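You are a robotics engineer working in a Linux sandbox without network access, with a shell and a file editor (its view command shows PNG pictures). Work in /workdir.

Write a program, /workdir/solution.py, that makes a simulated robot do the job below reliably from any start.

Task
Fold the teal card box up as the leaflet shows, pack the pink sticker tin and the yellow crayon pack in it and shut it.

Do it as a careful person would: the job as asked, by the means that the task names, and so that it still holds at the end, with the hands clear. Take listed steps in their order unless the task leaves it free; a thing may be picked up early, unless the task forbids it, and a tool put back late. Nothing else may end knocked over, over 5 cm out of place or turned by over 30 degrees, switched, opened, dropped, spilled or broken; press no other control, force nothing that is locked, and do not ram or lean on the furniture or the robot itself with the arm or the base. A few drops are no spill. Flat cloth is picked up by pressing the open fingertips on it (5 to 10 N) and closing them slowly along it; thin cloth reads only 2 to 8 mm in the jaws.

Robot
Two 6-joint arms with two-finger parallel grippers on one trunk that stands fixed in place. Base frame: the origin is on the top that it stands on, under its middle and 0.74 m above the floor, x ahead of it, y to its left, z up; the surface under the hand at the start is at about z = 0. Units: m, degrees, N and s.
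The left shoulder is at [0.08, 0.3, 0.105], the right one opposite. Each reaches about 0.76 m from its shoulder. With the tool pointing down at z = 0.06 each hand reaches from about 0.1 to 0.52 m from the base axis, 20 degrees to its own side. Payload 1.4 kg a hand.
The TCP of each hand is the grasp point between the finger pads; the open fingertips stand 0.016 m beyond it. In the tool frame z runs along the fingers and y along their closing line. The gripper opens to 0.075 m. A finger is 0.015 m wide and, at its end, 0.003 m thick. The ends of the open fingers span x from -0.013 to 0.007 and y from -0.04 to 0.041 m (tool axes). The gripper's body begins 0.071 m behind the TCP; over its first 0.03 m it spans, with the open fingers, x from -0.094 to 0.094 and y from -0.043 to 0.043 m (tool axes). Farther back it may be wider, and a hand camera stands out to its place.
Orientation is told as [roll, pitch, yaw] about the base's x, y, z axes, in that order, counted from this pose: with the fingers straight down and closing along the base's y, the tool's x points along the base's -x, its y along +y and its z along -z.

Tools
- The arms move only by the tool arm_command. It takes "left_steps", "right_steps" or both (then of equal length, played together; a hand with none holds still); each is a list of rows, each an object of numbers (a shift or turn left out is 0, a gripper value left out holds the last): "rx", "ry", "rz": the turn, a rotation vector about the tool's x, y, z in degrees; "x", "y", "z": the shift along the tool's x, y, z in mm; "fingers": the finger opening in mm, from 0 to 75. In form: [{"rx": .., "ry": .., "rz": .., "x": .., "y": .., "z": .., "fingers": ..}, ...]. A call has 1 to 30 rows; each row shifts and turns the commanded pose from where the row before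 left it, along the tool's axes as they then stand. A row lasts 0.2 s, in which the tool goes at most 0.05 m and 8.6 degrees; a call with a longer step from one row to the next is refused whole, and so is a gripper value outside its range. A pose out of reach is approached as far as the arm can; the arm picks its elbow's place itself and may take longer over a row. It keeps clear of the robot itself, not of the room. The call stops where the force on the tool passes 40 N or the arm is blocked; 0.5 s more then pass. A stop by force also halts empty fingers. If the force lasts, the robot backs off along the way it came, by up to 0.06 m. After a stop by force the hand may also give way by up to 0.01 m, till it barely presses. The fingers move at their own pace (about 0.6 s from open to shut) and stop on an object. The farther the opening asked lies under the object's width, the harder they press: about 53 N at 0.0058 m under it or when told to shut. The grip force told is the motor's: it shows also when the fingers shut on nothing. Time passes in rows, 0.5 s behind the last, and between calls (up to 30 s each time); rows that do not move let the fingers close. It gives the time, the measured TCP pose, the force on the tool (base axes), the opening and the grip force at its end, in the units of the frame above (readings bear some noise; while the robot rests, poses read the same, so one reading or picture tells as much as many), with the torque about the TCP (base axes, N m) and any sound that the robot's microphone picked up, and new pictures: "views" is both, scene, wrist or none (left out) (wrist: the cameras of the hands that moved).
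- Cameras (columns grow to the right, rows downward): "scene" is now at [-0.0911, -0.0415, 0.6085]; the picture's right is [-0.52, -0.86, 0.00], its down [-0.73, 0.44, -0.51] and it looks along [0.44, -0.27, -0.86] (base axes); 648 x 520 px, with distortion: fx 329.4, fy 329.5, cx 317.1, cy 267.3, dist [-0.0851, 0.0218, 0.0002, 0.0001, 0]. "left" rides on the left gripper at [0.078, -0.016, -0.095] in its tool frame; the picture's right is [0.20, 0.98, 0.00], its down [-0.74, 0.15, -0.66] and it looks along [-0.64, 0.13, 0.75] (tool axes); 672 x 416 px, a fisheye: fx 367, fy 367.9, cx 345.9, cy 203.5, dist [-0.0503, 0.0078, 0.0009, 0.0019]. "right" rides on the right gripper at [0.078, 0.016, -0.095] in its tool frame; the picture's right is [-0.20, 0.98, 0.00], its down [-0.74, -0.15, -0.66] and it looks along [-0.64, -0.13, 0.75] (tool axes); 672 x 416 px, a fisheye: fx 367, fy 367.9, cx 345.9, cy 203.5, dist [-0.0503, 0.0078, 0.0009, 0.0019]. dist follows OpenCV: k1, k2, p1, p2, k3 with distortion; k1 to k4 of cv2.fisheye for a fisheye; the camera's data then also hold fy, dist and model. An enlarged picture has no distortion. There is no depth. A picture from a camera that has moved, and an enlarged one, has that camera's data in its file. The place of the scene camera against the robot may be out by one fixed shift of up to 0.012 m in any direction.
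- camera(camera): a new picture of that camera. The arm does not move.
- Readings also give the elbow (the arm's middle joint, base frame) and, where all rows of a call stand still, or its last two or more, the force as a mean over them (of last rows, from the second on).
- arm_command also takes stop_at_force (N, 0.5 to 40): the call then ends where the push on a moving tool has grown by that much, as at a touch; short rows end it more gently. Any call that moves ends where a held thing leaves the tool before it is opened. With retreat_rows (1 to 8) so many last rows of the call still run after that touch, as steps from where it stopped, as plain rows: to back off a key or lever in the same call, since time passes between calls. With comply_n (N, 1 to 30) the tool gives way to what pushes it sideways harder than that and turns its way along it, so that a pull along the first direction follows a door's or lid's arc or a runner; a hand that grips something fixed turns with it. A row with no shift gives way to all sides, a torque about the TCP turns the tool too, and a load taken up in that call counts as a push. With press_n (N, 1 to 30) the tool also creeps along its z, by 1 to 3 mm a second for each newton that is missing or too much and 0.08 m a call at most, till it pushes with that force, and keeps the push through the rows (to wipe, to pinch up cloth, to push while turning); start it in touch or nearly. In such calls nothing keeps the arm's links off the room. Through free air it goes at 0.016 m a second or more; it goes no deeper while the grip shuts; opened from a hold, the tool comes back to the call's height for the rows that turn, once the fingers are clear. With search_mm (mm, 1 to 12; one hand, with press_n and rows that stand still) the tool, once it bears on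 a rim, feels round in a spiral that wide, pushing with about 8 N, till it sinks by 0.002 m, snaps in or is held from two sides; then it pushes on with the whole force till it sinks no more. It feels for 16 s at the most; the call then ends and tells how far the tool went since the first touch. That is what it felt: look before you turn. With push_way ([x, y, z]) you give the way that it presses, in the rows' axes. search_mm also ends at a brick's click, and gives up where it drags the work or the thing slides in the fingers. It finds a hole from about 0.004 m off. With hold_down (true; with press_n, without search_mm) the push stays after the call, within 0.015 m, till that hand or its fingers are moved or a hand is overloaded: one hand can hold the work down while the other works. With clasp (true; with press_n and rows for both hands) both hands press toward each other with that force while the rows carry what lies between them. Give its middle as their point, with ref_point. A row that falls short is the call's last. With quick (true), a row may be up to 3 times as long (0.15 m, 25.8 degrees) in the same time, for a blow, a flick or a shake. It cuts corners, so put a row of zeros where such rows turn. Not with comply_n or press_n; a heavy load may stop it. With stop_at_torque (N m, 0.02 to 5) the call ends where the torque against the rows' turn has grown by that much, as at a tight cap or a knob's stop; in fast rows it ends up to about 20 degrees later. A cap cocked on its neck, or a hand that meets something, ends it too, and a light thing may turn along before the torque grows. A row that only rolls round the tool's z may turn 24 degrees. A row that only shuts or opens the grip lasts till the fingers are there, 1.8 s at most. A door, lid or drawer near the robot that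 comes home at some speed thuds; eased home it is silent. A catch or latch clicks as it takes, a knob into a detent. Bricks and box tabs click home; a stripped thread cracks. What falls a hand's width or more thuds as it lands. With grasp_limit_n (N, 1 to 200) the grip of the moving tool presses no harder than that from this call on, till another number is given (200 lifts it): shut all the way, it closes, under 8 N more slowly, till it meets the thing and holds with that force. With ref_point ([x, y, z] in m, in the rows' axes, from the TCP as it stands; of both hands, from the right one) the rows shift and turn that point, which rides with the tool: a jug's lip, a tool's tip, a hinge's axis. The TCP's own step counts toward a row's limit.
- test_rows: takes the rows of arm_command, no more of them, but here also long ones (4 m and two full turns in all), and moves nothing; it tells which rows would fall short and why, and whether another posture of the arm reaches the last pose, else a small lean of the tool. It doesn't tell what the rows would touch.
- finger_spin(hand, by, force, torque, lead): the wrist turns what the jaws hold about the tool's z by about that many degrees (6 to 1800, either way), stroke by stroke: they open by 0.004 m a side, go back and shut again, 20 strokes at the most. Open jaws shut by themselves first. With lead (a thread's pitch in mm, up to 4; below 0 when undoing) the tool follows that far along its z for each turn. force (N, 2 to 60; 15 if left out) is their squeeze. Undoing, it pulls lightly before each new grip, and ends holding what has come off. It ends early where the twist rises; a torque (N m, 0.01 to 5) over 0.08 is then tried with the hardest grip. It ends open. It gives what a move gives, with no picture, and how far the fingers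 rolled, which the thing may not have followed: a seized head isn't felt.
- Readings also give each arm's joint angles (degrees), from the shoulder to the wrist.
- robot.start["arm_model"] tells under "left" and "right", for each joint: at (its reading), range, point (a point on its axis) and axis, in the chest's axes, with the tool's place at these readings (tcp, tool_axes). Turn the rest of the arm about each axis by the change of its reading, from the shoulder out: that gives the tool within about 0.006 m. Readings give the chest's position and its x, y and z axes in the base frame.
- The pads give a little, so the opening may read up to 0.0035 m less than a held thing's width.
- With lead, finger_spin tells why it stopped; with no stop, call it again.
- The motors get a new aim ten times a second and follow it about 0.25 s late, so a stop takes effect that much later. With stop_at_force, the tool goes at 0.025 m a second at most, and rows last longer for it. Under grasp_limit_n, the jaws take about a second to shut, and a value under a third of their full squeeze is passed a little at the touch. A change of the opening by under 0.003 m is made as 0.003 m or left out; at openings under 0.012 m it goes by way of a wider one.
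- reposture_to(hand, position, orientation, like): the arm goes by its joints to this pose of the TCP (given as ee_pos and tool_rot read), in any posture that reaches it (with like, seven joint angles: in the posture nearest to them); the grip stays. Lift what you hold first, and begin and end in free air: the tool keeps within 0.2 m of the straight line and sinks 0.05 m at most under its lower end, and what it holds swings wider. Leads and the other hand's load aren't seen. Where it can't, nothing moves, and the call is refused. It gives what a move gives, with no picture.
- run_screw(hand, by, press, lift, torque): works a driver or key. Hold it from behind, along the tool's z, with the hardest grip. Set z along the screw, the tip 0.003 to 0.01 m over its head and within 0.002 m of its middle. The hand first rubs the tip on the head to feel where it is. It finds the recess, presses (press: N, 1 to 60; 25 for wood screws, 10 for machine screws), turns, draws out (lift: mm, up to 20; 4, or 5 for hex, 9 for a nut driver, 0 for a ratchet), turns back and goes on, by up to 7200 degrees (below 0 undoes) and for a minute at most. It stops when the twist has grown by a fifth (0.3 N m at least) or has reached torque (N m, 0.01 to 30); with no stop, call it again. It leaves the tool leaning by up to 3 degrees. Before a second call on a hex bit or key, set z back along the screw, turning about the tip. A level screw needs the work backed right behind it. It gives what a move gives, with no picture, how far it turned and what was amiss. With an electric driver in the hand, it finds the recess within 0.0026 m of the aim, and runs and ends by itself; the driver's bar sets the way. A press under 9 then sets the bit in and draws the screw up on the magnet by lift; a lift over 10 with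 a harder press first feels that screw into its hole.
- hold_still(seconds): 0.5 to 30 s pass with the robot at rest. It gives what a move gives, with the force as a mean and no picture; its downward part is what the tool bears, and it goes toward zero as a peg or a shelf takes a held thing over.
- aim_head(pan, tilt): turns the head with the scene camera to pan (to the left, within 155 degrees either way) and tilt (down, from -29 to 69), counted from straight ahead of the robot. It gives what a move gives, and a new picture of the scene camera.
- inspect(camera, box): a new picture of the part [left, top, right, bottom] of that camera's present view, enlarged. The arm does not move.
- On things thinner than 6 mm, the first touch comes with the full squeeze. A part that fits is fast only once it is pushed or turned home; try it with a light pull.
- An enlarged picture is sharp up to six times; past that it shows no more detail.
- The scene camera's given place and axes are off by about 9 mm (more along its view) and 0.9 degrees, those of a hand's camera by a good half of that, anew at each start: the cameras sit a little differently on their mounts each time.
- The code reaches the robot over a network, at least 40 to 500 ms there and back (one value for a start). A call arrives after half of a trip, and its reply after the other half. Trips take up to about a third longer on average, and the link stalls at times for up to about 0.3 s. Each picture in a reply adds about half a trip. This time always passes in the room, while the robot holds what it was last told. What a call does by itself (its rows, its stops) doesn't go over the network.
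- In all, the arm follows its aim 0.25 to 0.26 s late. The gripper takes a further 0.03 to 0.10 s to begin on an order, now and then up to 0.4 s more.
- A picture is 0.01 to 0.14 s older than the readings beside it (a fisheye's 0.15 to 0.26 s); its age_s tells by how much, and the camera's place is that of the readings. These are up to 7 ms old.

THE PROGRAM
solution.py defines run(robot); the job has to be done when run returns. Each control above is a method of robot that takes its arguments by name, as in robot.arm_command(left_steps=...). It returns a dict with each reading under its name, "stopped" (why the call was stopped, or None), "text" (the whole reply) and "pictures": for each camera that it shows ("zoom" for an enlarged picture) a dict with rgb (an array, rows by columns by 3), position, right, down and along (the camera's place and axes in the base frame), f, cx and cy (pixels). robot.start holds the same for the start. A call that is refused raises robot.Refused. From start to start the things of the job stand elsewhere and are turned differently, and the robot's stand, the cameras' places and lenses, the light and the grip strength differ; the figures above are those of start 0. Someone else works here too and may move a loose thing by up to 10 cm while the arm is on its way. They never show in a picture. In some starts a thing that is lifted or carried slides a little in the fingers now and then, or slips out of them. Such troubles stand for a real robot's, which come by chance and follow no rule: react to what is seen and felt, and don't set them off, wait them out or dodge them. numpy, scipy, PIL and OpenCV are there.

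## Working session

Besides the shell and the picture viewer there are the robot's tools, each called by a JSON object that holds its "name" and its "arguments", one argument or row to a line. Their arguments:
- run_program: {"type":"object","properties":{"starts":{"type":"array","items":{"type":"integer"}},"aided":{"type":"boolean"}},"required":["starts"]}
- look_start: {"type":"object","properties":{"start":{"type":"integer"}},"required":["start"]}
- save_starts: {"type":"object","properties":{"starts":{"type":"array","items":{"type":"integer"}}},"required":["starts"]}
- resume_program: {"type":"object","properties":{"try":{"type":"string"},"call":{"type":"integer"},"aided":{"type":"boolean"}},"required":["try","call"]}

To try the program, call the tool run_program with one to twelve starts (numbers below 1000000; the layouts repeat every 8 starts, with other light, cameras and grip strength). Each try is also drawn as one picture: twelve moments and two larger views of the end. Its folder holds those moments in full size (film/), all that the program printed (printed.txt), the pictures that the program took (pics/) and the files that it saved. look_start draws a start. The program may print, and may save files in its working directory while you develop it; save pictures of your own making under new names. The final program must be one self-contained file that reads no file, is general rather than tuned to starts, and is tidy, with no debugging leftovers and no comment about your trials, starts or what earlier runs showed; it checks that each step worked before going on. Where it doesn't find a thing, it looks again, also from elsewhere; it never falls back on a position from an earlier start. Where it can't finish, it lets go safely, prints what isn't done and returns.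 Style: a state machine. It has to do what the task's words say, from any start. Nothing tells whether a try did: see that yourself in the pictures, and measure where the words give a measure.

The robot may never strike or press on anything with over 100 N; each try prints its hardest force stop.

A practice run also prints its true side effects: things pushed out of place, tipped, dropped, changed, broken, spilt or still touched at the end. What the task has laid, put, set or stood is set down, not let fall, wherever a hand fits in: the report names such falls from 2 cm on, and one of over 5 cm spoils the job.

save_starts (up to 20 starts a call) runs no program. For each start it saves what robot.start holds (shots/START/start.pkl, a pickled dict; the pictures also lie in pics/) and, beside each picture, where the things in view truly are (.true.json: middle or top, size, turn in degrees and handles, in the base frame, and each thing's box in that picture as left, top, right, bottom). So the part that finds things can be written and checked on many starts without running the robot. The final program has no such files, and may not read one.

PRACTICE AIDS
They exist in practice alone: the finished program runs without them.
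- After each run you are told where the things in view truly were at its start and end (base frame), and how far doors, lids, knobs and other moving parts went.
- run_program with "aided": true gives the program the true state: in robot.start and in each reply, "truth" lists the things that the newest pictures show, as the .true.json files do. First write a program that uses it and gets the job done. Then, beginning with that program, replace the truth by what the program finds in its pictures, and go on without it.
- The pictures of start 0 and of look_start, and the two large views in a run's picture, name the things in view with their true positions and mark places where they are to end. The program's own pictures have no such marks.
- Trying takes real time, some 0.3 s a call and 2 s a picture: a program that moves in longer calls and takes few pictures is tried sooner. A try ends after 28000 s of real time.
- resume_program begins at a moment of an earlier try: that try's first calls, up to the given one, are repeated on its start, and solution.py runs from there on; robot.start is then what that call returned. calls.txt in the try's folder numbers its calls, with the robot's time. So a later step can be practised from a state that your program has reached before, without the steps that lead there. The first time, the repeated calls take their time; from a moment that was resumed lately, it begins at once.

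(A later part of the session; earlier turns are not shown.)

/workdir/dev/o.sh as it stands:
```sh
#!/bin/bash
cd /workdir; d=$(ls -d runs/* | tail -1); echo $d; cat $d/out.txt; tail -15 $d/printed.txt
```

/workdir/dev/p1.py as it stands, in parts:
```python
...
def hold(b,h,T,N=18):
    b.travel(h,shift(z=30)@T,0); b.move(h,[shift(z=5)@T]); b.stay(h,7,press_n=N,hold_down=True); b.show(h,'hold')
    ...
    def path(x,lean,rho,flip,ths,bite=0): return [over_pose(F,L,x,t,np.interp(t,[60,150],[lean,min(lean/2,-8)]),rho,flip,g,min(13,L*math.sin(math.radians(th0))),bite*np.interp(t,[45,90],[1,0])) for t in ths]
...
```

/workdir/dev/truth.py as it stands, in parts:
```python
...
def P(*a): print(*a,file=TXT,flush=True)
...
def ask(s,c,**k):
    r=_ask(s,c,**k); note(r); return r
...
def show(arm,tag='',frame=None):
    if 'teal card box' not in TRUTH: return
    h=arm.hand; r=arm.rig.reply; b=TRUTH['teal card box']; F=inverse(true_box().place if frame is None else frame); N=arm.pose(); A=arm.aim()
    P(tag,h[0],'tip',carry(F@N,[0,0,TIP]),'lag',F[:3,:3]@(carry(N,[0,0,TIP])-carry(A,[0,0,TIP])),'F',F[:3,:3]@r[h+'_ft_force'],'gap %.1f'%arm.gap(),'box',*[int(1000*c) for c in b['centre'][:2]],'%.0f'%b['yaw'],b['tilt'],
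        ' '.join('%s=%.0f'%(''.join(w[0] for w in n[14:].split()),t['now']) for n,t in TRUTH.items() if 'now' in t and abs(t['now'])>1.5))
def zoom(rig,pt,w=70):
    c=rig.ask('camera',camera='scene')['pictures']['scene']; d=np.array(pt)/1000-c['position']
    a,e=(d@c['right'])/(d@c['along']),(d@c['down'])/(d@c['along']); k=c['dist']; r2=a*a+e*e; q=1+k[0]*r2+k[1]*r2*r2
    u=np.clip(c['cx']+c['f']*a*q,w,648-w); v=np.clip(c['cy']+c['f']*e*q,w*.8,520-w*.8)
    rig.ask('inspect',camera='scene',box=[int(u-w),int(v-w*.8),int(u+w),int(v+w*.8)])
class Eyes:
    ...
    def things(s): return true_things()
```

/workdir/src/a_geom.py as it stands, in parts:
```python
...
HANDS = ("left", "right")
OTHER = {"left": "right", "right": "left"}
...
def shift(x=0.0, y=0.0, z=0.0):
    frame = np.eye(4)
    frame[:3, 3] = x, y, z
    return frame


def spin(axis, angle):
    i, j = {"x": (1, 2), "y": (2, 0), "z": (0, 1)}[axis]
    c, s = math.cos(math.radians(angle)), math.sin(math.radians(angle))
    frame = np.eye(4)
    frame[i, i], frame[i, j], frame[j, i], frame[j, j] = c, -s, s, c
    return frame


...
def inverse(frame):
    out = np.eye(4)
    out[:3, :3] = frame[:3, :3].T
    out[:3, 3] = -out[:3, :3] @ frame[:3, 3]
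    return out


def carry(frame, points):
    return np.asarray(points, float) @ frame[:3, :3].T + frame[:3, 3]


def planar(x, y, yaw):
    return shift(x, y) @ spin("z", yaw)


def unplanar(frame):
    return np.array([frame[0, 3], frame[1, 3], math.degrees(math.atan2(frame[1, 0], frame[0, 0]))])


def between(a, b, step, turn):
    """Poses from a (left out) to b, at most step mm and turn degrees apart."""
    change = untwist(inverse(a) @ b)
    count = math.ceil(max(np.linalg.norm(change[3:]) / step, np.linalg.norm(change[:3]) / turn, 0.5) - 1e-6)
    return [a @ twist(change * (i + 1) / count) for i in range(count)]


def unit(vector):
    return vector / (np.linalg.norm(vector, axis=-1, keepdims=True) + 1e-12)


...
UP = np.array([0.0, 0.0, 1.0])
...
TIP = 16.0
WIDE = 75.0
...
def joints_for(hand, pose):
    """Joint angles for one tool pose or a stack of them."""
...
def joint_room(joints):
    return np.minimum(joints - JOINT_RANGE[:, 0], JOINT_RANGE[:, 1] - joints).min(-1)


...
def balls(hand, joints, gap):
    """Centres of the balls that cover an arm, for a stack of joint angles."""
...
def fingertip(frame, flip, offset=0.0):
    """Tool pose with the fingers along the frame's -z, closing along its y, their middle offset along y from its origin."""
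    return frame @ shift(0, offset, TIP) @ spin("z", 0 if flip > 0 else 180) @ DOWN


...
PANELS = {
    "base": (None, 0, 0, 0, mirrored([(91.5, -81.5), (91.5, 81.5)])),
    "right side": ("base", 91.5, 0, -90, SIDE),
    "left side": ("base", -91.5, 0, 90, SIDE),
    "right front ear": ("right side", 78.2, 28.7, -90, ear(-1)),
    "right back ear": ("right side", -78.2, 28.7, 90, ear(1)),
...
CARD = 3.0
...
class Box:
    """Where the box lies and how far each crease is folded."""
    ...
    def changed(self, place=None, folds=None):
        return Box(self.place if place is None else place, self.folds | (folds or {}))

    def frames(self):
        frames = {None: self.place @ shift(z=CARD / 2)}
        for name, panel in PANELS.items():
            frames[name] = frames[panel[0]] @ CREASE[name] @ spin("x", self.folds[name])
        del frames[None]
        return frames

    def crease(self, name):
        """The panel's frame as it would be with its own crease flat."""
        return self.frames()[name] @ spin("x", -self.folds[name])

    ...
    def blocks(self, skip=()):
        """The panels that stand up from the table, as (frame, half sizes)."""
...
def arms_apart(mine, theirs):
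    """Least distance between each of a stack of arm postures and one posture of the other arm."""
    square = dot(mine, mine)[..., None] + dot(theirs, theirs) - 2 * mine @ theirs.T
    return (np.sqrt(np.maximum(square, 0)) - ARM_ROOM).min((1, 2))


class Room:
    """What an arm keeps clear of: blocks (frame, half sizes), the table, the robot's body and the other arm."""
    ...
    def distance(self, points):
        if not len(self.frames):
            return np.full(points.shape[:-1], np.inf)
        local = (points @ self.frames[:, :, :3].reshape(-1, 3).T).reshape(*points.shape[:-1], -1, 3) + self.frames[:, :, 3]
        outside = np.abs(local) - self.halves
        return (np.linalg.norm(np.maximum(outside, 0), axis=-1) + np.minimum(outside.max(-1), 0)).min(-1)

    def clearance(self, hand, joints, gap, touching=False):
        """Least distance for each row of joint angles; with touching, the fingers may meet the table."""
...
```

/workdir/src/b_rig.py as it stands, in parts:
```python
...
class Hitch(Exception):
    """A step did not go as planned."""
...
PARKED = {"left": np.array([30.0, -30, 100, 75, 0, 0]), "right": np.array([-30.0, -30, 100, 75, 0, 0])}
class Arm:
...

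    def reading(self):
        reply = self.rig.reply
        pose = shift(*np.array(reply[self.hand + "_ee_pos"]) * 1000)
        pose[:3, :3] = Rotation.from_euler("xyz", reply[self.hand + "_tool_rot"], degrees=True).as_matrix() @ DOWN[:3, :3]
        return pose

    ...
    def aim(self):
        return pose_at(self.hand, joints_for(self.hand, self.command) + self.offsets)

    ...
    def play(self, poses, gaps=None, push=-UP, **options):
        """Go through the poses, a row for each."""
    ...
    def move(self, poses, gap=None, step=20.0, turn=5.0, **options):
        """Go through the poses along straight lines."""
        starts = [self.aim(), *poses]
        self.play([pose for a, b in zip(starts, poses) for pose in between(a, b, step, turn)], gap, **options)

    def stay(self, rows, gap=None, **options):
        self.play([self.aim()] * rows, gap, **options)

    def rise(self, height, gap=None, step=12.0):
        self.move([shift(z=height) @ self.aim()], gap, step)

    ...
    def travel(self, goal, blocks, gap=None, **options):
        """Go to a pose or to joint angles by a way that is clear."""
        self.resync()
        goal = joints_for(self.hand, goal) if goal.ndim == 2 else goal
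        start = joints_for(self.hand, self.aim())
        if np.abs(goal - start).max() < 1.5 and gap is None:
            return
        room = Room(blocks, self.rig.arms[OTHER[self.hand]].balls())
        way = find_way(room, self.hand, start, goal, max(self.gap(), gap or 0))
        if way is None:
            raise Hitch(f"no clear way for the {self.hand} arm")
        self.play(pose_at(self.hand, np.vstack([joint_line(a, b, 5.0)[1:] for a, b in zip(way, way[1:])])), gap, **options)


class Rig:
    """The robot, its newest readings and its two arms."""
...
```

View /tmp/m0.png

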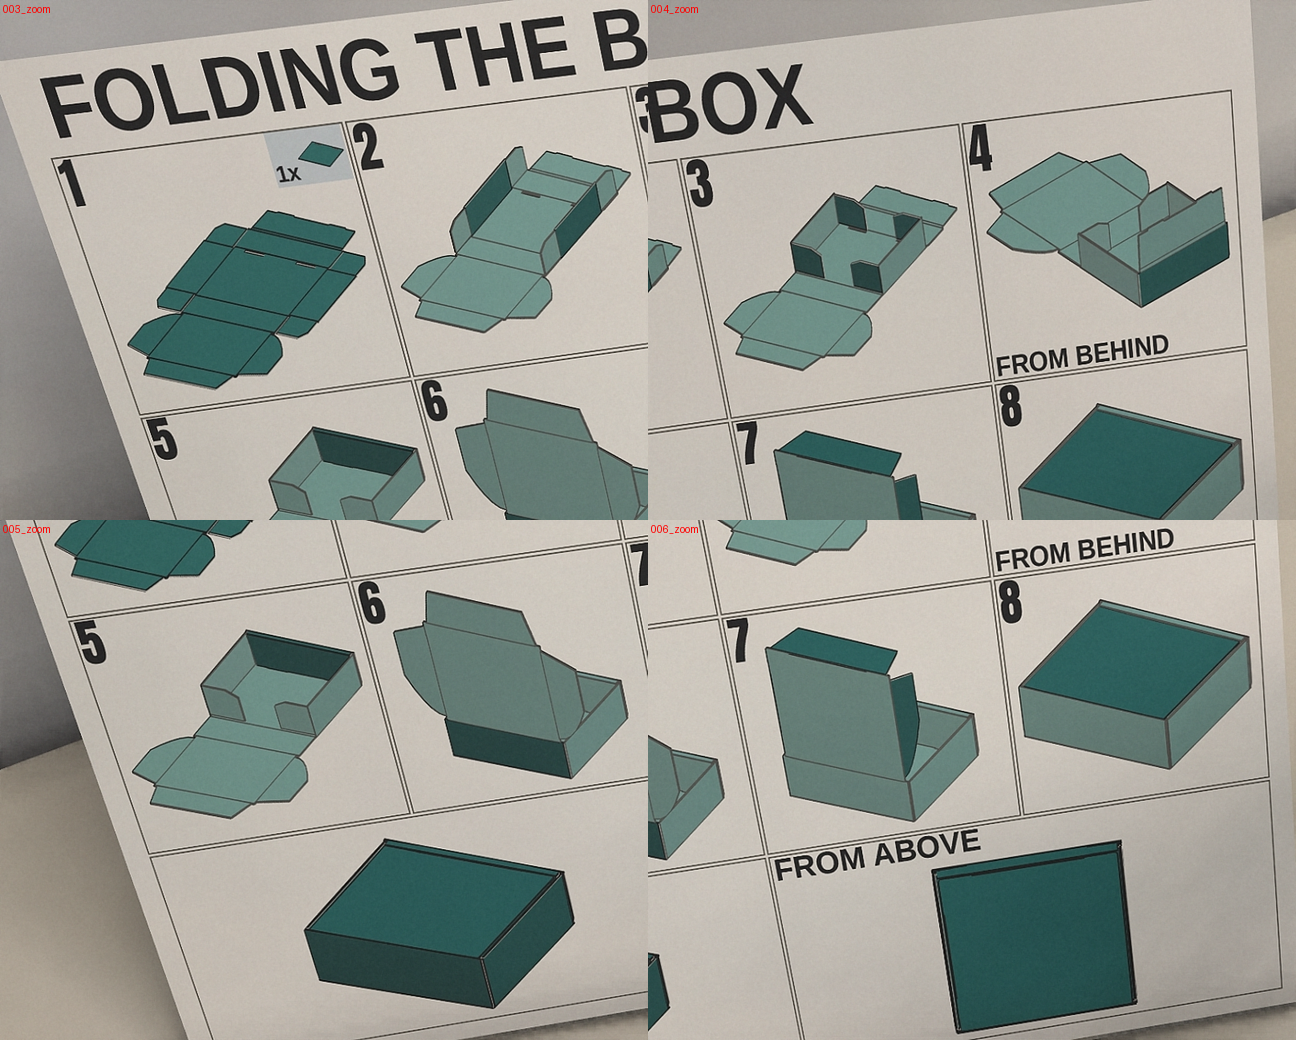

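```bash
cd /workdir; cat > src/d_plan.py <<'EOF'


# ---------------------------------------------------------------- choosing how to do a stroke

GOOD_ENOUGH, WORKABLE = 6.0, -12.0
HOME = np.eye(4)


def worth(clearance):
    return np.interp(clearance, [-100, 0, 6, 20], [-500, -40, 8, 20])


def holds_at(spots):
    """Ways to press shut fingertips on the spots (x, y, cost) of the flat card."""
    return [(cost + tilt_cost, fingertip(shift(x, y, CARD) @ spin("z", yaw) @ spin("y", -tilt), 1))
            for x, y, cost in spots for yaw in range(0, 360, 30) for tilt, tilt_cost in ((14, 0), (0, 1.5), (27, 2.5))]


class Stroke:
    """Work on the box by one hand, while the other may hold it down. Poses are in the box's frame.

    ways: (cost, key poses, settings); gap: the fingers' opening; touched: panels that the working hand may meet;
    spots: where the other hand may press; folds: the creases' angles at the stroke's far end.
    """

    def __init__(self, box, ways, gap, touched, spots=(), folds=None):
        self.box, self.gap, self.touched, self.folds = box, gap, touched, folds
        ways, holds = sorted(ways, key=lambda way: way[0]), sorted(holds_at(spots), key=lambda hold: hold[0])
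        self.costs, self.poses = np.array([way[0] for way in ways]), np.array([way[1] for way in ways])
        self.settings = [way[2] for way in ways]
        self.hold_costs, self.holds = np.array([hold[0] for hold in holds]), np.array([[hold[1]] for hold in holds])

    @staticmethod
    def ranked(room, hand, poses, costs, gap, most):
        """(score, clearance, index, joint angles) of the reachable ones among the pose lists, the best first."""
        joints = joints_for(hand, poses)
        chosen = np.flatnonzero(joint_room(joints).min(1) > 1.0)[:most]
        if not len(chosen):
            return []
        clear = room.clearance(hand, joints[chosen].reshape(-1, 6), gap, True).reshape(len(chosen), -1).min(1)
        scores = worth(clear) - costs[chosen]
        return [(scores[i], clear[i], chosen[i], joints[chosen[i]]) for i in np.argsort(-scores)]

    def best(self, place, things, least=-np.inf):
        """(score, working hand, settings, holding pose) with the box at that place; the hand is None if none beats least."""
        box, best = self.box.changed(place), (least, None, None, None)
        room = Room(things + box.blocks(self.touched))
        for hand in HANDS:
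            ways = [way for way in self.ranked(room, hand, place @ self.poses, self.costs, self.gap, 90) if way[0] > best[0]]
            if ways and not len(self.holds):
                best = (ways[0][0], hand, self.settings[ways[0][2]], None)
            elif ways:
                hold_room = Room(things + box.blocks() + box.changed(folds=self.folds).blocks())
                holds = self.ranked(hold_room, OTHER[hand], place @ self.holds, self.hold_costs, 0.0, 200)[:100]
                if not holds:
                    continue
                hold_clear, hold_index = np.array([hold[1] for hold in holds]), [hold[2] for hold in holds]
                holding = balls(OTHER[hand], np.array([hold[3][0] for hold in holds]), 0.0)
                for score, clear, index, joints in ways[:16]:
                    if score <= best[0]:
                        break
                    apart = np.min([arms_apart(holding, posture) for posture in balls(hand, joints, self.gap)], 0)
                    scores = worth(np.minimum(np.minimum(apart, hold_clear), clear)) - self.costs[index] - self.hold_costs[hold_index]
                    if scores.max() > best[0]:
                        best = (scores.max(), hand, self.settings[index], place @ self.holds[hold_index[scores.argmax()], 0])
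        return best
EOF
cat > src/e_strokes.py <<'EOF'


# ---------------------------------------------------------------- the strokes

FLIPS = (1, -1)


class LiftEdge(Stroke):
    """Pinch a flat panel between its edge and a fingertip behind its crease, and roll it up a little."""
    BEHIND, ROLL = 7.0, 30.0

    def __init__(self, box, name, places, depth):
        self.crease, self.opening = box.changed(HOME).crease(name), min(WIDE, depth + 2 * self.BEHIND)
        super().__init__(box, [(abs(x - np.mean(places)) * 0.04 + abs(tilt) * 0.4,
                                [self.pose(x, tilt, flip, lean, self.opening) for lean in (-2, self.ROLL)], (x, tilt, flip))
                               for x in places for tilt in (0, -10, 10) for flip in FLIPS], self.opening, (name,))

    def pose(self, x, tilt, flip, lean, gap, height=0.0):
        return fingertip(self.crease @ shift(x, -self.BEHIND, CARD / 2 + height) @ spin("x", lean) @ spin("y", tilt), flip, gap / 2)

    def do(self, job, arm, settings, hold):
        place = job.box.place
        landing = place @ self.pose(*settings, -2, self.opening)
        arm.travel(shift(z=35) @ landing, job.blocks(), self.opening)
        arm.move([shift(z=5) @ landing])
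        arm.stay(6, press_n=20)
        arm.stay(4, 0, press_n=20, grasp_limit_n=18)
        show(arm, "pinch", place @ self.crease)
        height = (arm.aim() - landing)[2, 3] + 1.5
        arm.move([place @ self.pose(*settings, self.ROLL, arm.gap(), height)], turn=7, press_n=16,
                 push=unit((place @ self.crease)[:3, :3] @ [0, 0.25, -1]))
        show(arm, "roll", place @ self.crease)
        arm.stay(2, WIDE, grasp_limit_n=200)
        arm.rise(30)


class FoldOver(Stroke):
    """Hook a pad under a panel's raised edge and lay the panel over, so far that it springs back to the angle wanted."""

    def __init__(self, box, name, places, depth, far, force, spots, touched=()):
        self.crease, self.depth, self.far, self.force = box.changed(HOME).crease(name), depth, far, force
        self.first = box.folds[name]
        self.under = min(13.0, depth * math.sin(math.radians(self.first)))
        ways = [(abs(x - np.mean(places)) * 0.03 + abs(tilt) * 0.15 + (30 + lean) * 0.45,
                 [self.pose(x, lean, tilt, flip, angle) for angle in np.linspace(self.first, far, 5)], (x, lean, tilt, flip))
                for x in places for lean in (-30, -22, -15) for tilt in (-25, -12, 0, 12, 25) for flip in FLIPS]
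        super().__init__(box, ways, 50.0, (name, *touched), spots, {name: min(far, 130)})

    def pose(self, x, lean, tilt, flip, angle, bite=0.0):
        lean = np.interp(angle, [60, 150], [lean, min(lean / 2, -8)])
        reach = self.depth - bite * np.interp(angle, [45, 90], [1, 0])
        if angle < 90 + lean:
            tip = carry(spin("x", angle), [x, reach, -CARD / 2]) + carry(spin("x", lean), [0, 0, -self.under])
        else:
            tip = carry(spin("x", angle), [x, reach - self.under, -CARD / 2])
        return fingertip(self.crease @ shift(*tip) @ spin("x", lean) @ spin("y", tilt), flip, -25.0)

    def do(self, job, arm, settings, hold):
        place = job.box.place
        start = place @ self.pose(*settings, self.first, -6)
        arm.travel(shift(z=25) @ start, job.blocks(), self.gap)
        job.hold_down(arm.other(), hold, 18)
        arm.move([start])
        arm.move([place @ self.pose(*settings, angle, 4) for angle in np.linspace(self.first, self.far, 19)])
        show(arm, "over", place @ self.crease)
        if self.force:
            arm.stay(10, press_n=self.force)
            show(arm, "press", place @ self.crease)
        arm.move([place @ self.pose(*settings, angle) for angle in np.arange(self.far, 50, -10)])
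        arm.rise(35)


class FoldEar(Stroke):
    """Lead an ear round its crease with one finger, and squeeze it flat against its side wall."""
    FAR = 140.0

    def __init__(self, box, name, spots):
        side = PANELS[name][0]
        self.side, self.way, self.first = box.changed(HOME).frames()[side], np.sign(PANELS[name][1]), box.folds[name] - 14
        ways = [(abs(tilt - 12) * 0.15 + abs(lean - 8) * 0.2,
                 [self.pose(tilt, lean, flip, angle)[0] for angle in np.linspace(self.first, self.FAR, 4)]
                 + [self.squeezed(tilt, lean, flip)], (tilt, lean, flip))
                for tilt in (-12, 0, 12, 25) for lean in (-6, 0, 8, 18) for flip in FLIPS]
        super().__init__(box, ways, 40.0, (name, side), spots, {name: 90})

    def pose(self, tilt, lean, flip, angle):
        """The pose and opening that put the inner fingertip on the ear and keep the outer one outside the wall."""
        c, s = math.cos(math.radians(angle)), math.sin(math.radians(angle))
        reach, off = np.interp(angle, [0, 90, 170], [44, 42, 36]), np.interp(angle, [0, 90, 180], [3.5, 6.5, 3.5])
        inward = reach * s - off * c - CARD / 2
        gap = np.interp(angle, [30, 60, 100], [0, inward, inward + 12]).clip(0, WIDE)
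        frame = self.side @ shift(self.way * (78.2 + reach * c + off * s), 36, inward) @ spin("x", lean - 90) @ spin("y", tilt * self.way)
        return fingertip(frame, flip, gap / 2), gap

    def squeezed(self, tilt, lean, flip):
        return fingertip(self.side @ shift(self.way * 44, 34, 1.5) @ spin("x", lean / 2 - 90) @ spin("y", tilt * self.way), flip)

    def do(self, job, arm, settings, hold):
        place = job.box.place
        poses, gaps = zip(*(self.pose(*settings, angle) for angle in np.linspace(self.first, self.FAR, 16)))
        poses, gaps = list(place @ np.array(poses)), list(gaps)
        arm.travel(shift(z=35) @ poses[0], job.blocks(), 0)
        job.hold_down(arm.other(), hold, 10)
        arm.move(poses[:1])
        show(arm, "start")
        arm.play(poses[1:8], gaps[1:8])
        show(arm, "half")
        arm.play(poses[8:], gaps[8:])
        show(arm, "round")
        closing = between(poses[-1], place @ self.squeezed(*settings), 4, 5)
        arm.play(closing + closing[-1:] * 3, [*np.linspace(gaps[-1], 6, len(closing)), 0, 0, 0], grasp_limit_n=15)
        show(arm, "squeezed")
        arm.play(closing[::-1] + poses[:8:-1], [*np.linspace(12, gaps[-1], len(closing)), *gaps[:8:-1]], grasp_limit_n=200)
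        show(arm, "back")
        arm.rise(40)
EOF
cat > /tmp/pl.py <<'EOF'
import sys,time; sys.path.insert(0,'/workdir')
src=''.join(open('/workdir/src/'+f).read() for f in('a_geom.py','b_rig.py','d_plan.py','e_strokes.py')); exec(src)
np.set_printoptions(precision=1,suppress=True,linewidth=170)
def leaf(x,y,a): return [(planar(x,y,a)@shift(0,-96,0)@spin('x',-22)@shift(0,60,143),np.array([210,60,143.]))]
th=leaf(515,-27,-98)
def side_spots(s): return [(-s*u,v,c) for u in(0,50) for v,c in((-170,10),(-110,6),(-60,0),(60,0),(110,6),(170,10))]
B=Box(HOME,{'right side':80,'left side':10})
S={'liftL':LiftEdge(B,'left side',(-50,-25,0,25,50),56.7),'overL':FoldOver(B,'left side',(-50,-25,0,25,50),56.7,155,20,side_spots(-1),('left front ear','left back ear'))}
B2=Box(HOME,{'right side':80,'left side':80})
for n in('right front ear','right back ear','left front ear','left back ear'):
    S[n]=FoldEar(B2,n,[(u,v,c) for u in(-50,0,50) for v,c in((-170,3),(-110,1),(-40,0),(40,0),(110,1),(170,3),(240,4))])
for n,s in S.items():
    t=time.time(); print(n)
    for yaw in(-30,0,30):
        print(' yaw',yaw,*[' '.join('%4.0f%s'%(lambda r:(max(r[0],-99),(r[1] or '-')[0]))(s.best(planar(x,y,yaw),th,-99)) for y in(100,0,-100,-200))+' |' for x in(170,210,250)])
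    print(time.time()-t)
EOF
python3 /tmp/pl.py
```

```text
liftL
 yaw -30   17r    9r    9r    9r |   19r   18l   19r   16r |   19l   20l   20r   17r |
 yaw 0  -62r  -88l  -62l   -9l |   19r   15r   19l   15l |   19l   20l   19l   14l |
 yaw 30    9l    9l   17l  -99- |   19l   18r   19l  -99- |   20l   20l   19l  -41r |
0.09970307350158691
overL
 yaw -30  -99-  -27l  -92r   -7r |  -51r   11l    3l    8l |    0l   16l   16l   13l |
 yaw 0  -99-  -99-  -99-  -99- |  -49r  -95l  -49l  -23l |   10r    6l   10l    8l |
 yaw 30  -92l  -27r  -99-  -99- |    3r   11r  -44l  -99- |   16r   16r    0r  -99- |
2.6292264461517334
right front ear
 yaw -30   20r   16r    2r   13r |   20r   19r   17r   20r |   20r   20r   20r   20r |
 yaw 0   20r   20r   20r   10r |   20r   20r   20r   16r |   20r   20r   15r   20r |
 yaw 30   20r   20r   20r   13r |   16r   20r   18r   17r |    6l  -25r  -93r  -44r |
1.3515543937683105
right back ear
 yaw -30   20l   20l   20l   18r |   20l   20l   18l   11r |   20l   10l  -50r  -99- |
 yaw 0   20l   20l   20l    7l |   20l   20l   20l   17l |   20l   20l   20l   17r |
 yaw 30    2l   16l   20l   15l |   17l   19l   20l   19l |   20l   20l   20l   20l |
1.0349836349487305
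left front ear
 yaw -30  -99-  -99-  -12r  -99- |  -99-  -45l    8r  -99- |    3l   20r    9l  -99- |
 yaw 0  -82r  -47l  -99-  -99- |   18r   13l  -99-  -99- |   20r   16r  -90r  -99- |
 yaw 30   16r   10r  -99-  -99- |   20r   20r  -16r  -99- |   20r   20r   20r   17r |
1.1436512470245361
left back ear
 yaw -30  -99-   10l   16l   18l |  -16l   20l   20l   19l |   20l   20l   20l   18l |
 yaw 0  -99-  -47r  -82l    8l |  -99-   13r   18l   14l |  -90l   16l   20l   19l |
 yaw 30  -12l  -99-  -99-  -99- |    8l  -45r  -99-  -99- |    9r   20l    3r  -27r |
1.1142988204956055
```

```bash
cd /workdir; python3 - <<'EOF'
import re
p='src/b_rig.py'; s=open(p).read()
s=s.replace('''    def reading(self):''','''    def other(self):
        return self.rig.arms[OTHER[self.hand]]

    def reading(self):''',1)
s=s.replace("self.rig.arms[OTHER[self.hand]].balls()","self.other().balls()")
open(p,'w').write(s)
EOF
cat >> src/e_strokes.py <<'EOF'


def glide(start, goal, count):
    """Places of the box on the way from start to goal, both included."""
    x, y, _ = unplanar(start)
    change = np.r_[goal[:2, 3] - start[:2, 3], unplanar(inverse(start) @ goal)[2]]
    return [planar(*(np.r_[x, y, unplanar(start)[2]] + part * change)) for part in np.linspace(0, 1, count)]


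class Drag(Stroke):
    """Slide the flat card with fingertips pressed on its base."""
    TRAIL = 11.0

    def __init__(self, box, goal):
        self.goal = goal
        moves = inverse(box.place) @ np.array(glide(box.place, goal, 3))
        super().__init__(box, [(cost, moves @ pose, pose) for cost, pose in holds_at([(0, 0, 0), (0, 55, 0), (55, 0, 1), (55, 55, 1), (0, -50, 1)])],
                         0.0, ())

    def do(self, job, arm, pose, hold):
        start = job.box.place @ pose
        arm.travel(shift(z=30) @ start, job.blocks(), 0)
        arm.move([shift(z=4) @ start])
        arm.stay(6, press_n=6)
        way = (self.goal - job.box.place)[:3, 3]
        arm.move([shift(*(way + unit(way) * self.TRAIL)) @ arm.aim()], step=8, press_n=6)
        arm.move([shift(*(25 * UP - unit(way) * self.TRAIL)) @ arm.aim()], step=8)


class Carry(Stroke):
    """Slide and turn the box, held by a wall that stands."""

    def __init__(self, box, goal, walls):
        self.goal = goal
        moves = inverse(box.place) @ np.array(glide(box.place, goal, 5))
        frames = box.changed(HOME).frames()
        grips = [(abs(x) * 0.04 + abs(tilt) * 0.15, fingertip(frames[wall] @ shift(x, 32, 0) @ spin("x", -90) @ spin("y", tilt), flip))
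                 for wall in walls for x in (-40, 0, 40) for tilt in (-25, -12, 0, 12, 25) for flip in FLIPS]
        super().__init__(box, [(cost, [shift(z=35) @ grip, *(moves @ grip), shift(z=35) @ moves[-1] @ grip], grip) for cost, grip in grips],
                         36.0, tuple(PANELS))

    def do(self, job, arm, grip, hold):
        start = job.box.place @ grip
        arm.travel(start @ shift(z=-45), job.blocks(), self.gap)
        arm.move([start])
        arm.stay(3, 0, grasp_limit_n=20)
        show(arm, "gripped")
        if arm.gap() > 8:
            raise Hitch("the wall is not between the pads")
        arm.move([shift(z=1.5) @ place @ grip for place in glide(job.box.place, self.goal, 7)], step=12, turn=4)
        arm.stay(2, self.gap, grasp_limit_n=200)
        arm.move([arm.aim() @ shift(z=-45)])
EOF
cat > src/f_job.py <<'EOF'


# ---------------------------------------------------------------- the job

class Bench:
    """The two arms at work on the box, with what is known of it and of the things around it."""

    def __init__(self, rig, eyes):
        self.rig, self.eyes = rig, eyes
        self.box, self.things = None, []

    def blocks(self):
        return self.things + self.box.blocks()

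    def park(self, *arms):
        for arm in arms or self.rig.arms.values():
            arm.travel(PARKED[arm.hand], self.blocks())

    def look(self):
        self.park()
        self.box = self.eyes.box(self.box)

    def hold_down(self, arm, pose, force):
        arm.travel(shift(z=30) @ pose, self.blocks(), 0)
        arm.move([shift(z=5) @ pose])
        arm.stay(7, press_n=force, hold_down=True)
        show(arm, "hold")

    def perform(self, stroke, after=None):
        """Do a stroke where the box lies, then look at the result; after: the box as it is expected then."""
        score, hand, settings, hold = stroke.best(self.box.place, self.things, WORKABLE)
        P("--", type(stroke).__name__, round(score, 1), hand, settings if np.ndim(settings) < 2 else "", "" if hold is None else carry(inverse(self.box.place) @ hold, [0, 0, TIP]), "call", self.rig.calls)
        if hand is None:
            raise Hitch("no hand can reach")
        arm = self.rig.arms[hand]
        stroke.do(self, arm, settings, hold)
        if hold is not None:
            arm.other().rise(25, step=8)
        self.box = after or self.box
        self.park(*([arm.other(), arm] if hold is not None else [arm]))
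        self.look()
        show(arm, "SET")

    def room_for_box(self, places):
        """Least distance of the card, at any of these places, from the things around it and from the table's near edge."""
        rim = np.vstack([np.linspace(a, b, int(np.linalg.norm(b - a) / 20) + 2)
                         for corners in self.box.changed(HOME).corners().values() for a, b in zip(corners, np.roll(corners, 1, 0))])
        points = np.vstack([carry(place, rim) for place in places])
        return min(Room(self.things).distance(points).min(), points[:, 0].min() + 75)

    def make_room(self, strokes):
        """Move the box, if need be, to where the hands can do these strokes."""
        def score(place, least):
            result = np.inf
            for stroke in strokes:
                result = min(result, stroke.best(place, self.things, least)[0])
                if result <= least:
                    break
            return result

        for _ in range(4):
            start = self.box.place
            best, move = score(start, -300), None
            if best >= GOOD_ENOUGH:
                return
            walls = [wall for wall in ("right side", "left side") if 65 < self.box.folds[wall] < 110]
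            x, y, yaw = unplanar(start)
            turns = range(-90, 91, 15) if walls else [0]
            changes = sorted(itertools.product(range(-140, 141, 20), range(-280, 281, 40), turns), key=lambda change: effort(*change))
            need = min(14.0, self.room_for_box([start]) - 1)
            for dx, dy, turn in changes:
                cost, goal = 2 + effort(dx, dy, turn), planar(x + dx, y + dy, yaw + turn)
                if best + cost > 17:
                    break
                if not (140 < x + dx < 360 and abs(y + dy) < 260) or self.room_for_box([goal]) < 14:
                    continue
                value = min(score(goal, best + cost), 17.0)
                if value > best + cost and self.room_for_box(glide(start, goal, 7)) >= need:
                    stroke = Carry(self.box, goal, walls) if walls else Drag(self.box, goal)
                    if stroke.best(start, self.things, 0.0)[1]:
                        best, move = value - cost, stroke
            if move is None:
                return
            P("MOVE to", unplanar(move.goal), best)
            self.perform(move, self.box.changed(move.goal))


def effort(dx, dy, turn):
    return math.hypot(dx, dy) * 0.02 + abs(turn) * 0.04


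def side_spots(sign):
    return [(-sign * u, v, cost) for u in (0, 50) for v, cost in ((-170, 10), (-110, 6), (-60, 0), (60, 0), (110, 6), (170, 10))]


ANYWHERE = [(u, v, cost) for u in (-50, 0, 50) for v, cost in ((-170, 3), (-110, 1), (-40, 0), (40, 0), (110, 1), (170, 3), (240, 4))]
ALONG = (-50, -25, 0, 25, 50)
EOF
cat >> dev/truth.py <<'EOF'
_ask2=Rig.ask
def ask2(s,c,**k):
    r=_ask2(s,c,**k); s.calls=getattr(s,'calls',0)+1; return r
Rig.ask=ask2; Rig.calls=0
def begin(robot):
    rig=Rig(robot); b=Bench(rig,Eyes(rig)); b.box=b.eyes.box(); b.things=b.eyes.things(); return b
def run(robot):
    try: main(begin(robot))
    except Exception: P(traceback.format_exc())
def side(b,n):
    s=1 if n.startswith('right') else -1; ears=(n[:-4]+'front ear',n[:-4]+'back ear')
    over=lambda box: FoldOver(box,n,ALONG,56.7,157,22,side_spots(s),ears)
    b.make_room([over(b.box.changed(folds={n:10})),LiftEdge(b.box,n,ALONG,56.7)])
    b.perform(LiftEdge(b.box,n,ALONG,56.7))
    b.perform(over(b.box),b.box.changed(folds={n:80}))
def ear(b,n):
    b.make_room([FoldEar(b.box,n,ANYWHERE)]); b.perform(FoldEar(b.box,n,ANYWHERE),b.box.changed(folds={n:90}))
EOF
cat > dev/m.sh <<'EOF'
#!/bin/bash
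cd /workdir; cat src/a_geom.py src/b_rig.py src/d_plan.py src/e_strokes.py src/f_job.py dev/truth.py "$@" > solution.py; python3 -m py_compile solution.py
EOF
chmod +x dev/m.sh
cat > /tmp/x.py <<'EOF'
def main(b):
    b.look(); side(b,'left side')
    for n in('right front ear',): ear(b,n)
EOF
dev/m.sh /tmp/x.py; tail -3 runs/016_start6/calls.txt | cut -c1-200
```

```text
48 67.4 s arm_command
49 68.3 s arm_command
50 69.7 s arm_command
```

{"name": "resume_program", "arguments": {
  "try": "016_start6",
  "call": 50,
  "aided": true
}}

```text
start 6: the program ran to its end; ended at 200 s after 57 calls; force stops 0; side effects: none; picture: runs/023_start6/film.png
truly, at the start (base frame, m): teal card box middle [0.214, -0.122, 0.002], turned 1.0 degrees; pink sticker tin middle [0.169, -0.439, 0.009], turned 30.0 degrees; teal card box inside top [0.214, -0.12, 0.003], turned 1.0 degrees; yellow crayon pack middle [0.328, -0.404, 0.008], turned 32.0 degrees; teal card box right lid wing middle [0.321, 0.099, 0.002], turned to 0.0 degrees (shut 90.0, open 0.0); teal card box lid flap middle [0.211, 0.196, 0.002], turned to 0.0 degrees (shut 90.0, open 0.0); teal card box lid middle [0.212, 0.095, 0.002], turned to 0.0 degrees (shut 90.0, open 0.0); teal card box right back ear middle [0.334, -0.013, 0.002], turned to 0.0 degrees (shut 90.0, open 0.0); card box leaflet middle [0.515, -0.027, 0.133], turned -98.0 degrees; teal card box left lid wing middle [0.102, 0.097, 0.002], turned to 0.0 degrees (shut 90.0, open 0.0); teal card box back wall middle [0.213, -0.011, 0.002], turned to -0.0 degrees (shut 90.0, open 0.0); teal card box inner wall middle [0.216, -0.297, 0.002], turned to -0.0 degrees (shut 90.0, open 0.0); teal card box wall top middle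 [0.216, -0.265, 0.002], turned to -0.0 degrees (shut 90.0, open 0.0); teal card box left front ear middle [0.095, -0.231, 0.002], turned to -0.0 degrees (shut 90.0, open 0.0); teal card box right side middle [0.335, -0.12, 0.002], turned to -0.0 degrees (shut 90.0, open 0.0); teal card box front wall middle [0.215, -0.232, 0.002], turned to -0.0 degrees (shut 90.0, open 0.0)
truly, at the end (base frame, m): teal card box middle [0.27, -0.116, 0.002], turned 1.0 degrees; pink sticker tin middle [0.169, -0.439, 0.009], turned 30.0 degrees; teal card box inside top [0.27, -0.114, 0.003], turned 1.0 degrees; yellow crayon pack middle [0.328, -0.404, 0.008], turned 32.0 degrees; teal card box inner wall middle [0.273, -0.291, 0.002], turned to 0.0 degrees (shut 90.0, open 0.0); teal card box wall top middle [0.273, -0.259, 0.002], turned to 1.3 degrees (shut 90.0, open 0.0); teal card box front wall middle [0.272, -0.226, 0.002], turned to -0.0 degrees (shut 90.0, open 0.0); teal card box left front ear middle [0.152, -0.225, 0.005], turned to 0.1 degrees (shut 90.0, open 0.0); teal card box lid flap middle [0.265, 0.202, 0.002], turned to 0.0 degrees (shut 90.0, open 0.0); teal card box right front ear middle [0.368, -0.221, 0.03], turned to 1.5 degrees (shut 90.0, open 0.0); teal card box lid middle [0.266, 0.101, 0.002], turned to -0.0 degrees (shut 90.0, open 0.0); teal card box left side middle [0.15, -0.118, 0.005], turned to 7.5 degrees (shut 90.0, open 0.0); teal card box right side middle [0.367, -0.114, 0.03], turned to 80.5 degrees (shut 90.0, open 0.0); teal card box left lid wing middle [0.157, 0.102, 0.002], turned to 0.2 degrees (shut 90.0, open 0.0); teal card box right lid wing middle [0.376, 0.106, 0.002], turned to 0.1 degrees (shut 90.0, open 0.0)
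truly, parts that move: teal card box right lid wing turns from 90 (shut) to 0 (open) degrees: 0 at the start, 0 to 0.1 on the way, 0.1 at the end; teal card box lid flap turns from 90 (shut) to 0 (open) degrees: 0 at the start, 0 to 0 on the way, 0 at the end; teal card box lid turns from 90 (shut) to 0 (open) degrees: 0 at the start, -0.1 to 0.1 on the way, -0 at the end; teal card box right back ear turns from 90 (shut) to 0 (open) degrees: 0 at the start, -3.9 to 0 on the way, -3.9 at the end; teal card box left lid wing turns from 90 (shut) to 0 (open) degrees: 0 at the start, 0 to 0.2 on the way, 0.2 at the end; teal card box back wall turns from 90 (shut) to 0 (open) degrees: -0 at the start, -0.4 to 0.4 on the way, 0 at the end; teal card box inner wall turns from 90 (shut) to 0 (open) degrees: -0 at the start, -0 to -0 on the way, 0 at the end; teal card box wall top turns from 90 (shut) to 0 (open) degrees: -0 at the start, -0 to 1.4 on the way, 1.3 at the end
```

```bash
cd /workdir; dev/o.sh
```

```text
runs/023_start6
MOVE to [ 277. -122.    0.] 13.8
-- Carry 11.9 right   call 6
gripped r tip [96.4 -0.3 32.8] lag [-0.4 -0.3 -0.3] F [0.1 0.4 0.7] gap 2.4 box 217 -122 0 0 rs=80 rbe=-4 rfe=-4
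SET r tip [ -34.8 -284.3  237.4] lag [ 0.5  1.  -1. ] F [ 0.3 -0.5  1.5] gap 35.4 box 276 -119 0 0 rs=80 rbe=-4 rfe=-4
-- LiftEdge 19.0 right (25, 0, 1)  call 14
pinch r tip [24.7 30.1 -1.2] lag [-0.3  1.8 -0. ] F [ 0.8  3.8 18.7] gap 61.5 box 273 -119 -1 0 rs=80 rbe=-4 rfe=-4
roll r tip [22.8 28.5 12.8] lag [-2.2  7.3  1.9] F [ 2.5 -4.9 16.5] gap 47.9 box 272 -120 -1 0 rs=80 rbe=-4 rfe=-4 ls=10
SET r tip [ -32.3 -284.4  237. ] lag [ 0.  -0.1 -1.5] F [-0.1  0.1 -0.7] gap 75.1 box 273 -120 0 0 rs=80 rbe=-4 rfe=-4 ls=10
-- FoldOver 15.9 left (50, -30, 0, -1) [ 50. -60.   3.] call 24
hold r tip [ 48.2 -59.8  -1. ] lag [-1.7  0.2 -0. ] F [-0.1 -4.4 19.7] gap 0.0 box 273 -120 0 0 rs=80 rbe=-4 rfe=-4 ls=10
over l tip [ 50.7 -65.6  26.4] lag [0.7 0.6 0.5] F [ 3.7  0.7 -0.1] gap 49.6 box 273 -120 0 0 rs=80 rbe=-4 rfe=-4 ls=8
press l tip [ 51.8 -65.7   6.7] lag [1.6 0.5 0. ] F [-1.9  2.2 22.4] gap 49.6 box 273 -120 0 0 rs=80 rbe=-4 rfe=-4 ls=8
SET l tip [-33.7 525.1 238.8] lag [-1.4  0.8  0.3] F [ 1.5 -0.8  1.4] gap 49.6 box 273 -120 0 0 rs=80 rbe=-4 rfe=-4 ls=8
-- FoldEar 8.4 right (12, 18, 1) [-50. -40.   3.] call 41
hold l tip [-48.8 -39.    4.7] lag [1.2 1.  0. ] F [ 0.4 -2.7 10.3] gap 0.0 box 273 -120 0 0 rs=80 rbe=-4 rfe=-4 ls=8
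start r tip [ 116.4 -118.2   34.8] lag [0.4 0.9 1.2] F [ 0.  -0.6  0.7] gap 0.0 box 273 -120 0 0 rs=80 rbe=-4 rfe=-4 ls=8
half r tip [  90.7 -111.9   43.7] lag [ 9.9 -5.3 -0.6] F [ 2.9 -3.7  1.4] gap 25.8 box 273 -120 0 0 rs=105 rbe=-4 rfe=11 ls=8
round r tip [ 98.7 -62.9  44.2] lag [ 5.9 -4.3 -0.1] F [-0.  -0.7  0. ] gap 38.8 box 270 -115 1 0 rs=112 rbe=-4 ls=8
squeezed r tip [101.  -51.3  35. ] lag [ 2.7 -0.6 -0.2] F [ 0.2 -0.6  1.5] gap 0.0 box 270 -115 1 0 rs=89 rbe=-4 ls=8
back r tip [ 90.2 -96.1  49.9] lag [7.1 4.1 3.2] F [3.  1.3 0.9] gap 43.5 box 270 -115 1 0 rs=120 rbe=-4 rfe=2 ls=8
SET r tip [ -34.4 -286.8  240.3] lag [-0.   1.   1.8] F [-0.3  0.4 -2. ] gap 43.5 box 270 -116 1 0 rs=80 rbe=-4 ls=8
```

```bash
cd /workdir; cat >> dev/truth.py <<'EOF'
SLOW=[0,None]
_play=Arm.play
def play(s,poses,gaps=None,**k):
    n=SLOW[0]
    if not n or len(poses)<=n or 'press_n' in k or SLOW[1:]==['travel']: return _play(s,poses,gaps,**k)
    for i in range(0,len(poses),n):
        _play(s,poses[i:i+n],gaps if np.ndim(gaps)==0 else gaps[i:i+n],**k); show(s,'  .%d'%i)
Arm.play=play
_travel=Arm.travel
def travel(s,*a,**k):
    SLOW[1]='travel'
    try: _travel(s,*a,**k)
    finally: SLOW[1]=None
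Arm.travel=travel
EOF
python3 - <<'EOF'
p='/workdir/src/e_strokes.py'; s=open(p).read()
a=s.index('class FoldEar'); b=s.index('def glide')
s=s[:a]+'''class TurnEar(Stroke):
    """Take an ear between the pads and turn it about its crease until it nearly meets its side wall."""
    FAR, LET_GO, SIDE_AT = 158.0, 84.0, 87.0

    def __init__(self, box, name, spots):
        self.name, self.side, self.home = name, PANELS[name][0], box.changed(HOME)
        self.up = np.sign(self.home.frames()[name][2, 0])
        ways = [(abs(tilt - 12) * 0.2, [self.pose(tilt, flip, angle) for angle in np.linspace(box.folds[name], self.FAR, 6)], (tilt, flip))
                for tilt in (-12, -6, 0, 6, 12, 18, 25) for flip in FLIPS]
        super().__init__(box, ways, 10.0, (name, self.side), spots, {name: 90})

    def pose(self, tilt, flip, angle):
        """Tilt leans the hand out toward the ear's end."""
        side = np.interp(angle - self.home.folds[self.name], [0, 40], [self.home.folds[self.side], self.SIDE_AT])
        ear = self.home.changed(folds={self.name: angle, self.side: side}).frames()[self.name]
        return fingertip(ear @ shift(6 * self.up, 42, 0) @ spin("y", 90 * self.up) @ spin("z", 90) @ spin("y", tilt), flip)

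    def do(self, job, arm, settings, hold):
        place, first = job.box.place, self.home.folds[self.name]
        start = place @ self.pose(*settings, first)
        arm.travel(start @ shift(z=-40), job.blocks(), 36)
        job.hold_down(arm.other(), hold, 12)
        arm.move([start])
        arm.stay(3, 0, grasp_limit_n=200)
        show(arm, "gripped")
        if arm.gap() > 8:
            raise Hitch("the ear is not between the pads")
        arm.play([place @ self.pose(*settings, angle) for angle in np.linspace(first, self.FAR, 24)])
        show(arm, "round")
        for wait in WAITS:
            job.rig.ask("hold_still", seconds=wait)
        arm.play([place @ self.pose(*settings, angle) for angle in np.linspace(self.FAR, self.LET_GO, 11)])
        show(arm, "back")
        arm.stay(2, 24)
        arm.move([arm.aim() @ shift(z=-40)])


WAITS = []


'''+s[b:]
open(p,'w').write(s)
p='/workdir/dev/truth.py'; s=open(p).read(); s=s.replace('FoldEar','TurnEar'); open(p,'w').write(s)
EOF
sed -i 's/FoldEar/TurnEar/' /tmp/pl.py; cat >> /tmp/pl.py <<'EOF'
for n in('right front ear','right back ear','left front ear','left back ear'):
    T=S[n].pose(12,1,0); print(n,carry(T,[0,0,16]),T[:3,2],T[:3,1]); T=S[n].pose(12,1,90); print(n,carry(T,[0,0,16]),T[:3,2],T[:3,1])
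EOF
python3 /tmp/pl.py | tail -28; sed -n '20,30p' runs/023_start6/calls.txt;  grep -c . runs/023_start6/calls.txt
```

```text
right front ear
 yaw -30   -2l  -99-  -99-  -99- |  -99-  -99-  -10r  -83r |  -18l  -99-   15r   12r |
 yaw 0  -99-   15r   15r   -7r |  -99-   16r   15r   11r |    8r   16r   16r   17r |
 yaw 30  -90r   14r   14r    9r |  -99-   17r   18r   18r |  -99-  -18r  -45r  -78r |
0.876666784286499
right back ear
 yaw -30   14l   14l  -90l  -99- |   18l   17l  -99-  -99- |   17l    9l  -99-  -99- |
 yaw 0   15l   15l  -99-  -99- |   15l   16l  -99-  -99- |   17l   16l    8l    5r |
 yaw 30  -99-  -99-   -2r  -63r |  -10l  -99-  -99-    4r |   15l  -99-  -18r  -12r |
0.8752808570861816
left front ear
 yaw -30  -99-  -99-  -99-  -99- |  -99-  -99-  -99-  -99- |  -81l    5l  -73l  -99- |
 yaw 0  -99-  -99-  -99-  -99- |  -99-  -99-  -99-  -99- |  -99-  -99-  -99-  -99- |
 yaw 30  -99-  -28r  -99-  -99- |  -26r   15r  -46r  -99- |   17r   15r   16r   12r |
0.5430288314819336
left back ear
 yaw -30  -99-  -28l  -99-  -99- |  -46l   15l  -26l  -99- |   16l   15l   17l  -99- |
 yaw 0  -99-  -99-  -99-  -99- |  -99-  -99-  -99-  -99- |  -99-  -99-  -99-    8r |
 yaw 30  -99-  -99-  -99-  -99- |  -99-  -99-  -99-  -99- |  -73r    5r  -81r  -99r |
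0.5664107799530029
right front ear [  97.5 -120.2   35.7] [-0.2  0.2 -1. ] [ 1.  -0.  -0.2]
right front ear [ 51.4 -78.2  38.4] [ 0.2 -0.  -1. ] [ 0. -1.  0.]
right back ear [ 97.5 120.2  35.7] [-0.2 -0.2 -1. ] [-1.   0.   0.2]
right back ear [51.4 78.2 38.4] [ 0.2  0.  -1. ] [-0. -1. -0.]
left front ear [ -97.5 -120.2   35.7] [ 0.2  0.2 -1. ] [ 1.  -0.   0.2]
left front ear [-51.4 -78.2  38.4] [-0.2 -0.  -1. ] [ 0.  1. -0.]
left back ear [-97.5 120.2  35.7] [ 0.2 -0.2 -1. ] [-1.   0.  -0.2]
left back ear [-51.4  78.2  38.4] [-0.2  0.  -1. ] [0. 1. 0.]
20 44.4 s arm_command
21 45.1 s arm_command
22 45.9 s arm_command
23 46.6 s arm_command
24 47.4 s arm_command
25 48.2 s arm_command
26 49.0 s arm_command
27 49.7 s arm_command
28 50.4 s arm_command
29 51.2 s arm_command
30 51.9 s arm_command
107
```

```bash
cd /workdir; cat > /tmp/x.py <<'EOF'
def main(b):
    n='left side'; SLOW[0]=2
    st=FoldOver(b.box,n,ALONG,56.7,157,22,side_spots(-1),('left front ear','left back ear'))
    job=b; _,h,settings,hold=st.best(b.box.place,b.things); arm=b.rig.arms[h]; place=b.box.place; self=st
    start = place @ self.pose(*settings, self.first, -6)
    arm.travel(shift(z=25) @ start, job.blocks(), self.gap)
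    job.hold_down(arm.other(), hold, 18)
    arm.move([start]); show(arm,'start'); b.rig.ask('camera',camera=h); zoom(b.rig,carry(start,[0,0,16]),50)
    arm.stay(5,press_n=4); show(arm,'landed'); zoom(b.rig,carry(start,[0,0,16]),50)
EOF
dev/m.sh /tmp/x.py
```

```text
(no output)
```

{"name": "resume_program", "arguments": {
  "try": "023_start6",
  "call": 74,
  "aided": true
}}

```text
start 6: the program ran to its end; ended at 142 s after 15 calls; force stops 0; side effects: mail box is still touched; mail box left side is still touched; picture: runs/024_start6/film.png
truly, at the start (base frame, m): teal card box middle [0.214, -0.122, 0.002], turned 1.0 degrees; pink sticker tin middle [0.169, -0.439, 0.009], turned 30.0 degrees; teal card box inside top [0.214, -0.12, 0.003], turned 1.0 degrees; yellow crayon pack middle [0.328, -0.404, 0.008], turned 32.0 degrees; teal card box right lid wing middle [0.321, 0.099, 0.002], turned to 0.0 degrees (shut 90.0, open 0.0); teal card box lid flap middle [0.211, 0.196, 0.002], turned to 0.0 degrees (shut 90.0, open 0.0); teal card box lid middle [0.212, 0.095, 0.002], turned to 0.0 degrees (shut 90.0, open 0.0); teal card box right back ear middle [0.334, -0.013, 0.002], turned to 0.0 degrees (shut 90.0, open 0.0); card box leaflet middle [0.515, -0.027, 0.133], turned -98.0 degrees; teal card box left lid wing middle [0.102, 0.097, 0.002], turned to 0.0 degrees (shut 90.0, open 0.0); teal card box back wall middle [0.213, -0.011, 0.002], turned to -0.0 degrees (shut 90.0, open 0.0); teal card box inner wall middle [0.216, -0.297, 0.002], turned to -0.0 degrees (shut 90.0, open 0.0); teal card box wall top middle [0.216, -0.265, 0.002], turned to -0.0 degrees (shut 90.0, open 0.0); teal card box left front ear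 middle [0.095, -0.231, 0.002], turned to -0.0 degrees (shut 90.0, open 0.0); teal card box right side middle [0.335, -0.12, 0.002], turned to -0.0 degrees (shut 90.0, open 0.0); teal card box front wall middle [0.215, -0.232, 0.002], turned to -0.0 degrees (shut 90.0, open 0.0)
truly, at the end (base frame, m): teal card box middle [0.273, -0.12, 0.002], turned 0.0 degrees; pink sticker tin middle [0.169, -0.439, 0.009], turned 30.0 degrees; teal card box inside top [0.273, -0.118, 0.003], turned 0.0 degrees; yellow crayon pack middle [0.328, -0.404, 0.008], turned 32.0 degrees; teal card box left side middle [0.152, -0.119, 0.002], turned to -0.0 degrees (shut 90.0, open 0.0); teal card box left back ear middle [0.153, -0.012, 0.002], turned to 0.8 degrees (shut 90.0, open 0.0); teal card box right front ear middle [0.371, -0.228, 0.03], turned to -3.8 degrees (shut 90.0, open 0.0); teal card box right side middle [0.37, -0.121, 0.03], turned to 79.6 degrees (shut 90.0, open 0.0); teal card box front wall middle [0.272, -0.231, 0.002], turned to 0.1 degrees (shut 90.0, open 0.0); teal card box wall top middle [0.272, -0.263, 0.002], turned to -0.0 degrees (shut 90.0, open 0.0); teal card box inner wall middle [0.272, -0.295, 0.002], turned to 0.0 degrees (shut 90.0, open 0.0); teal card box back wall middle [0.274, -0.009, 0.002], turned to 0.1 degrees (shut 90.0, open 0.0); teal card box left front ear middle [0.152, -0.227, 0.002], turned to 0.2 degrees (shut 90.0, open 0.0); teal card box right back ear middle [0.372, -0.013, 0.03], turned to -3.9 degrees (shut 90.0, open 0.0); teal card box left lid wing middle [0.165, 0.1, 0.002], turned to 0.2 degrees (shut 90.0, open 0.0); teal card box lid middle [0.274, 0.096, 0.002], turned to -0.1 degrees (shut 90.0, open 0.0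)
truly, parts that move: teal card box right lid wing turns from 90 (shut) to 0 (open) degrees: 0 at the start, 0 to 0.1 on the way, 0.1 at the end; teal card box lid flap turns from 90 (shut) to 0 (open) degrees: 0 at the start, 0 to 0 on the way, 0 at the end; teal card box lid turns from 90 (shut) to 0 (open) degrees: 0 at the start, -0.1 to 0.1 on the way, -0.1 at the end; teal card box right back ear turns from 90 (shut) to 0 (open) degrees: 0 at the start, -3.9 to 0 on the way, -3.9 at the end; teal card box left lid wing turns from 90 (shut) to 0 (open) degrees: 0 at the start, 0 to 0.2 on the way, 0.2 at the end; teal card box back wall turns from 90 (shut) to 0 (open) degrees: -0 at the start, -0.4 to 0.2 on the way, 0.1 at the end; teal card box inner wall turns from 90 (shut) to 0 (open) degrees: -0 at the start, -0 to -0 on the way, 0 at the end; teal card box wall top turns from 90 (shut) to 0 (open) degrees: -0 at the start, -0 to -0 on the way, -0 at the end
```

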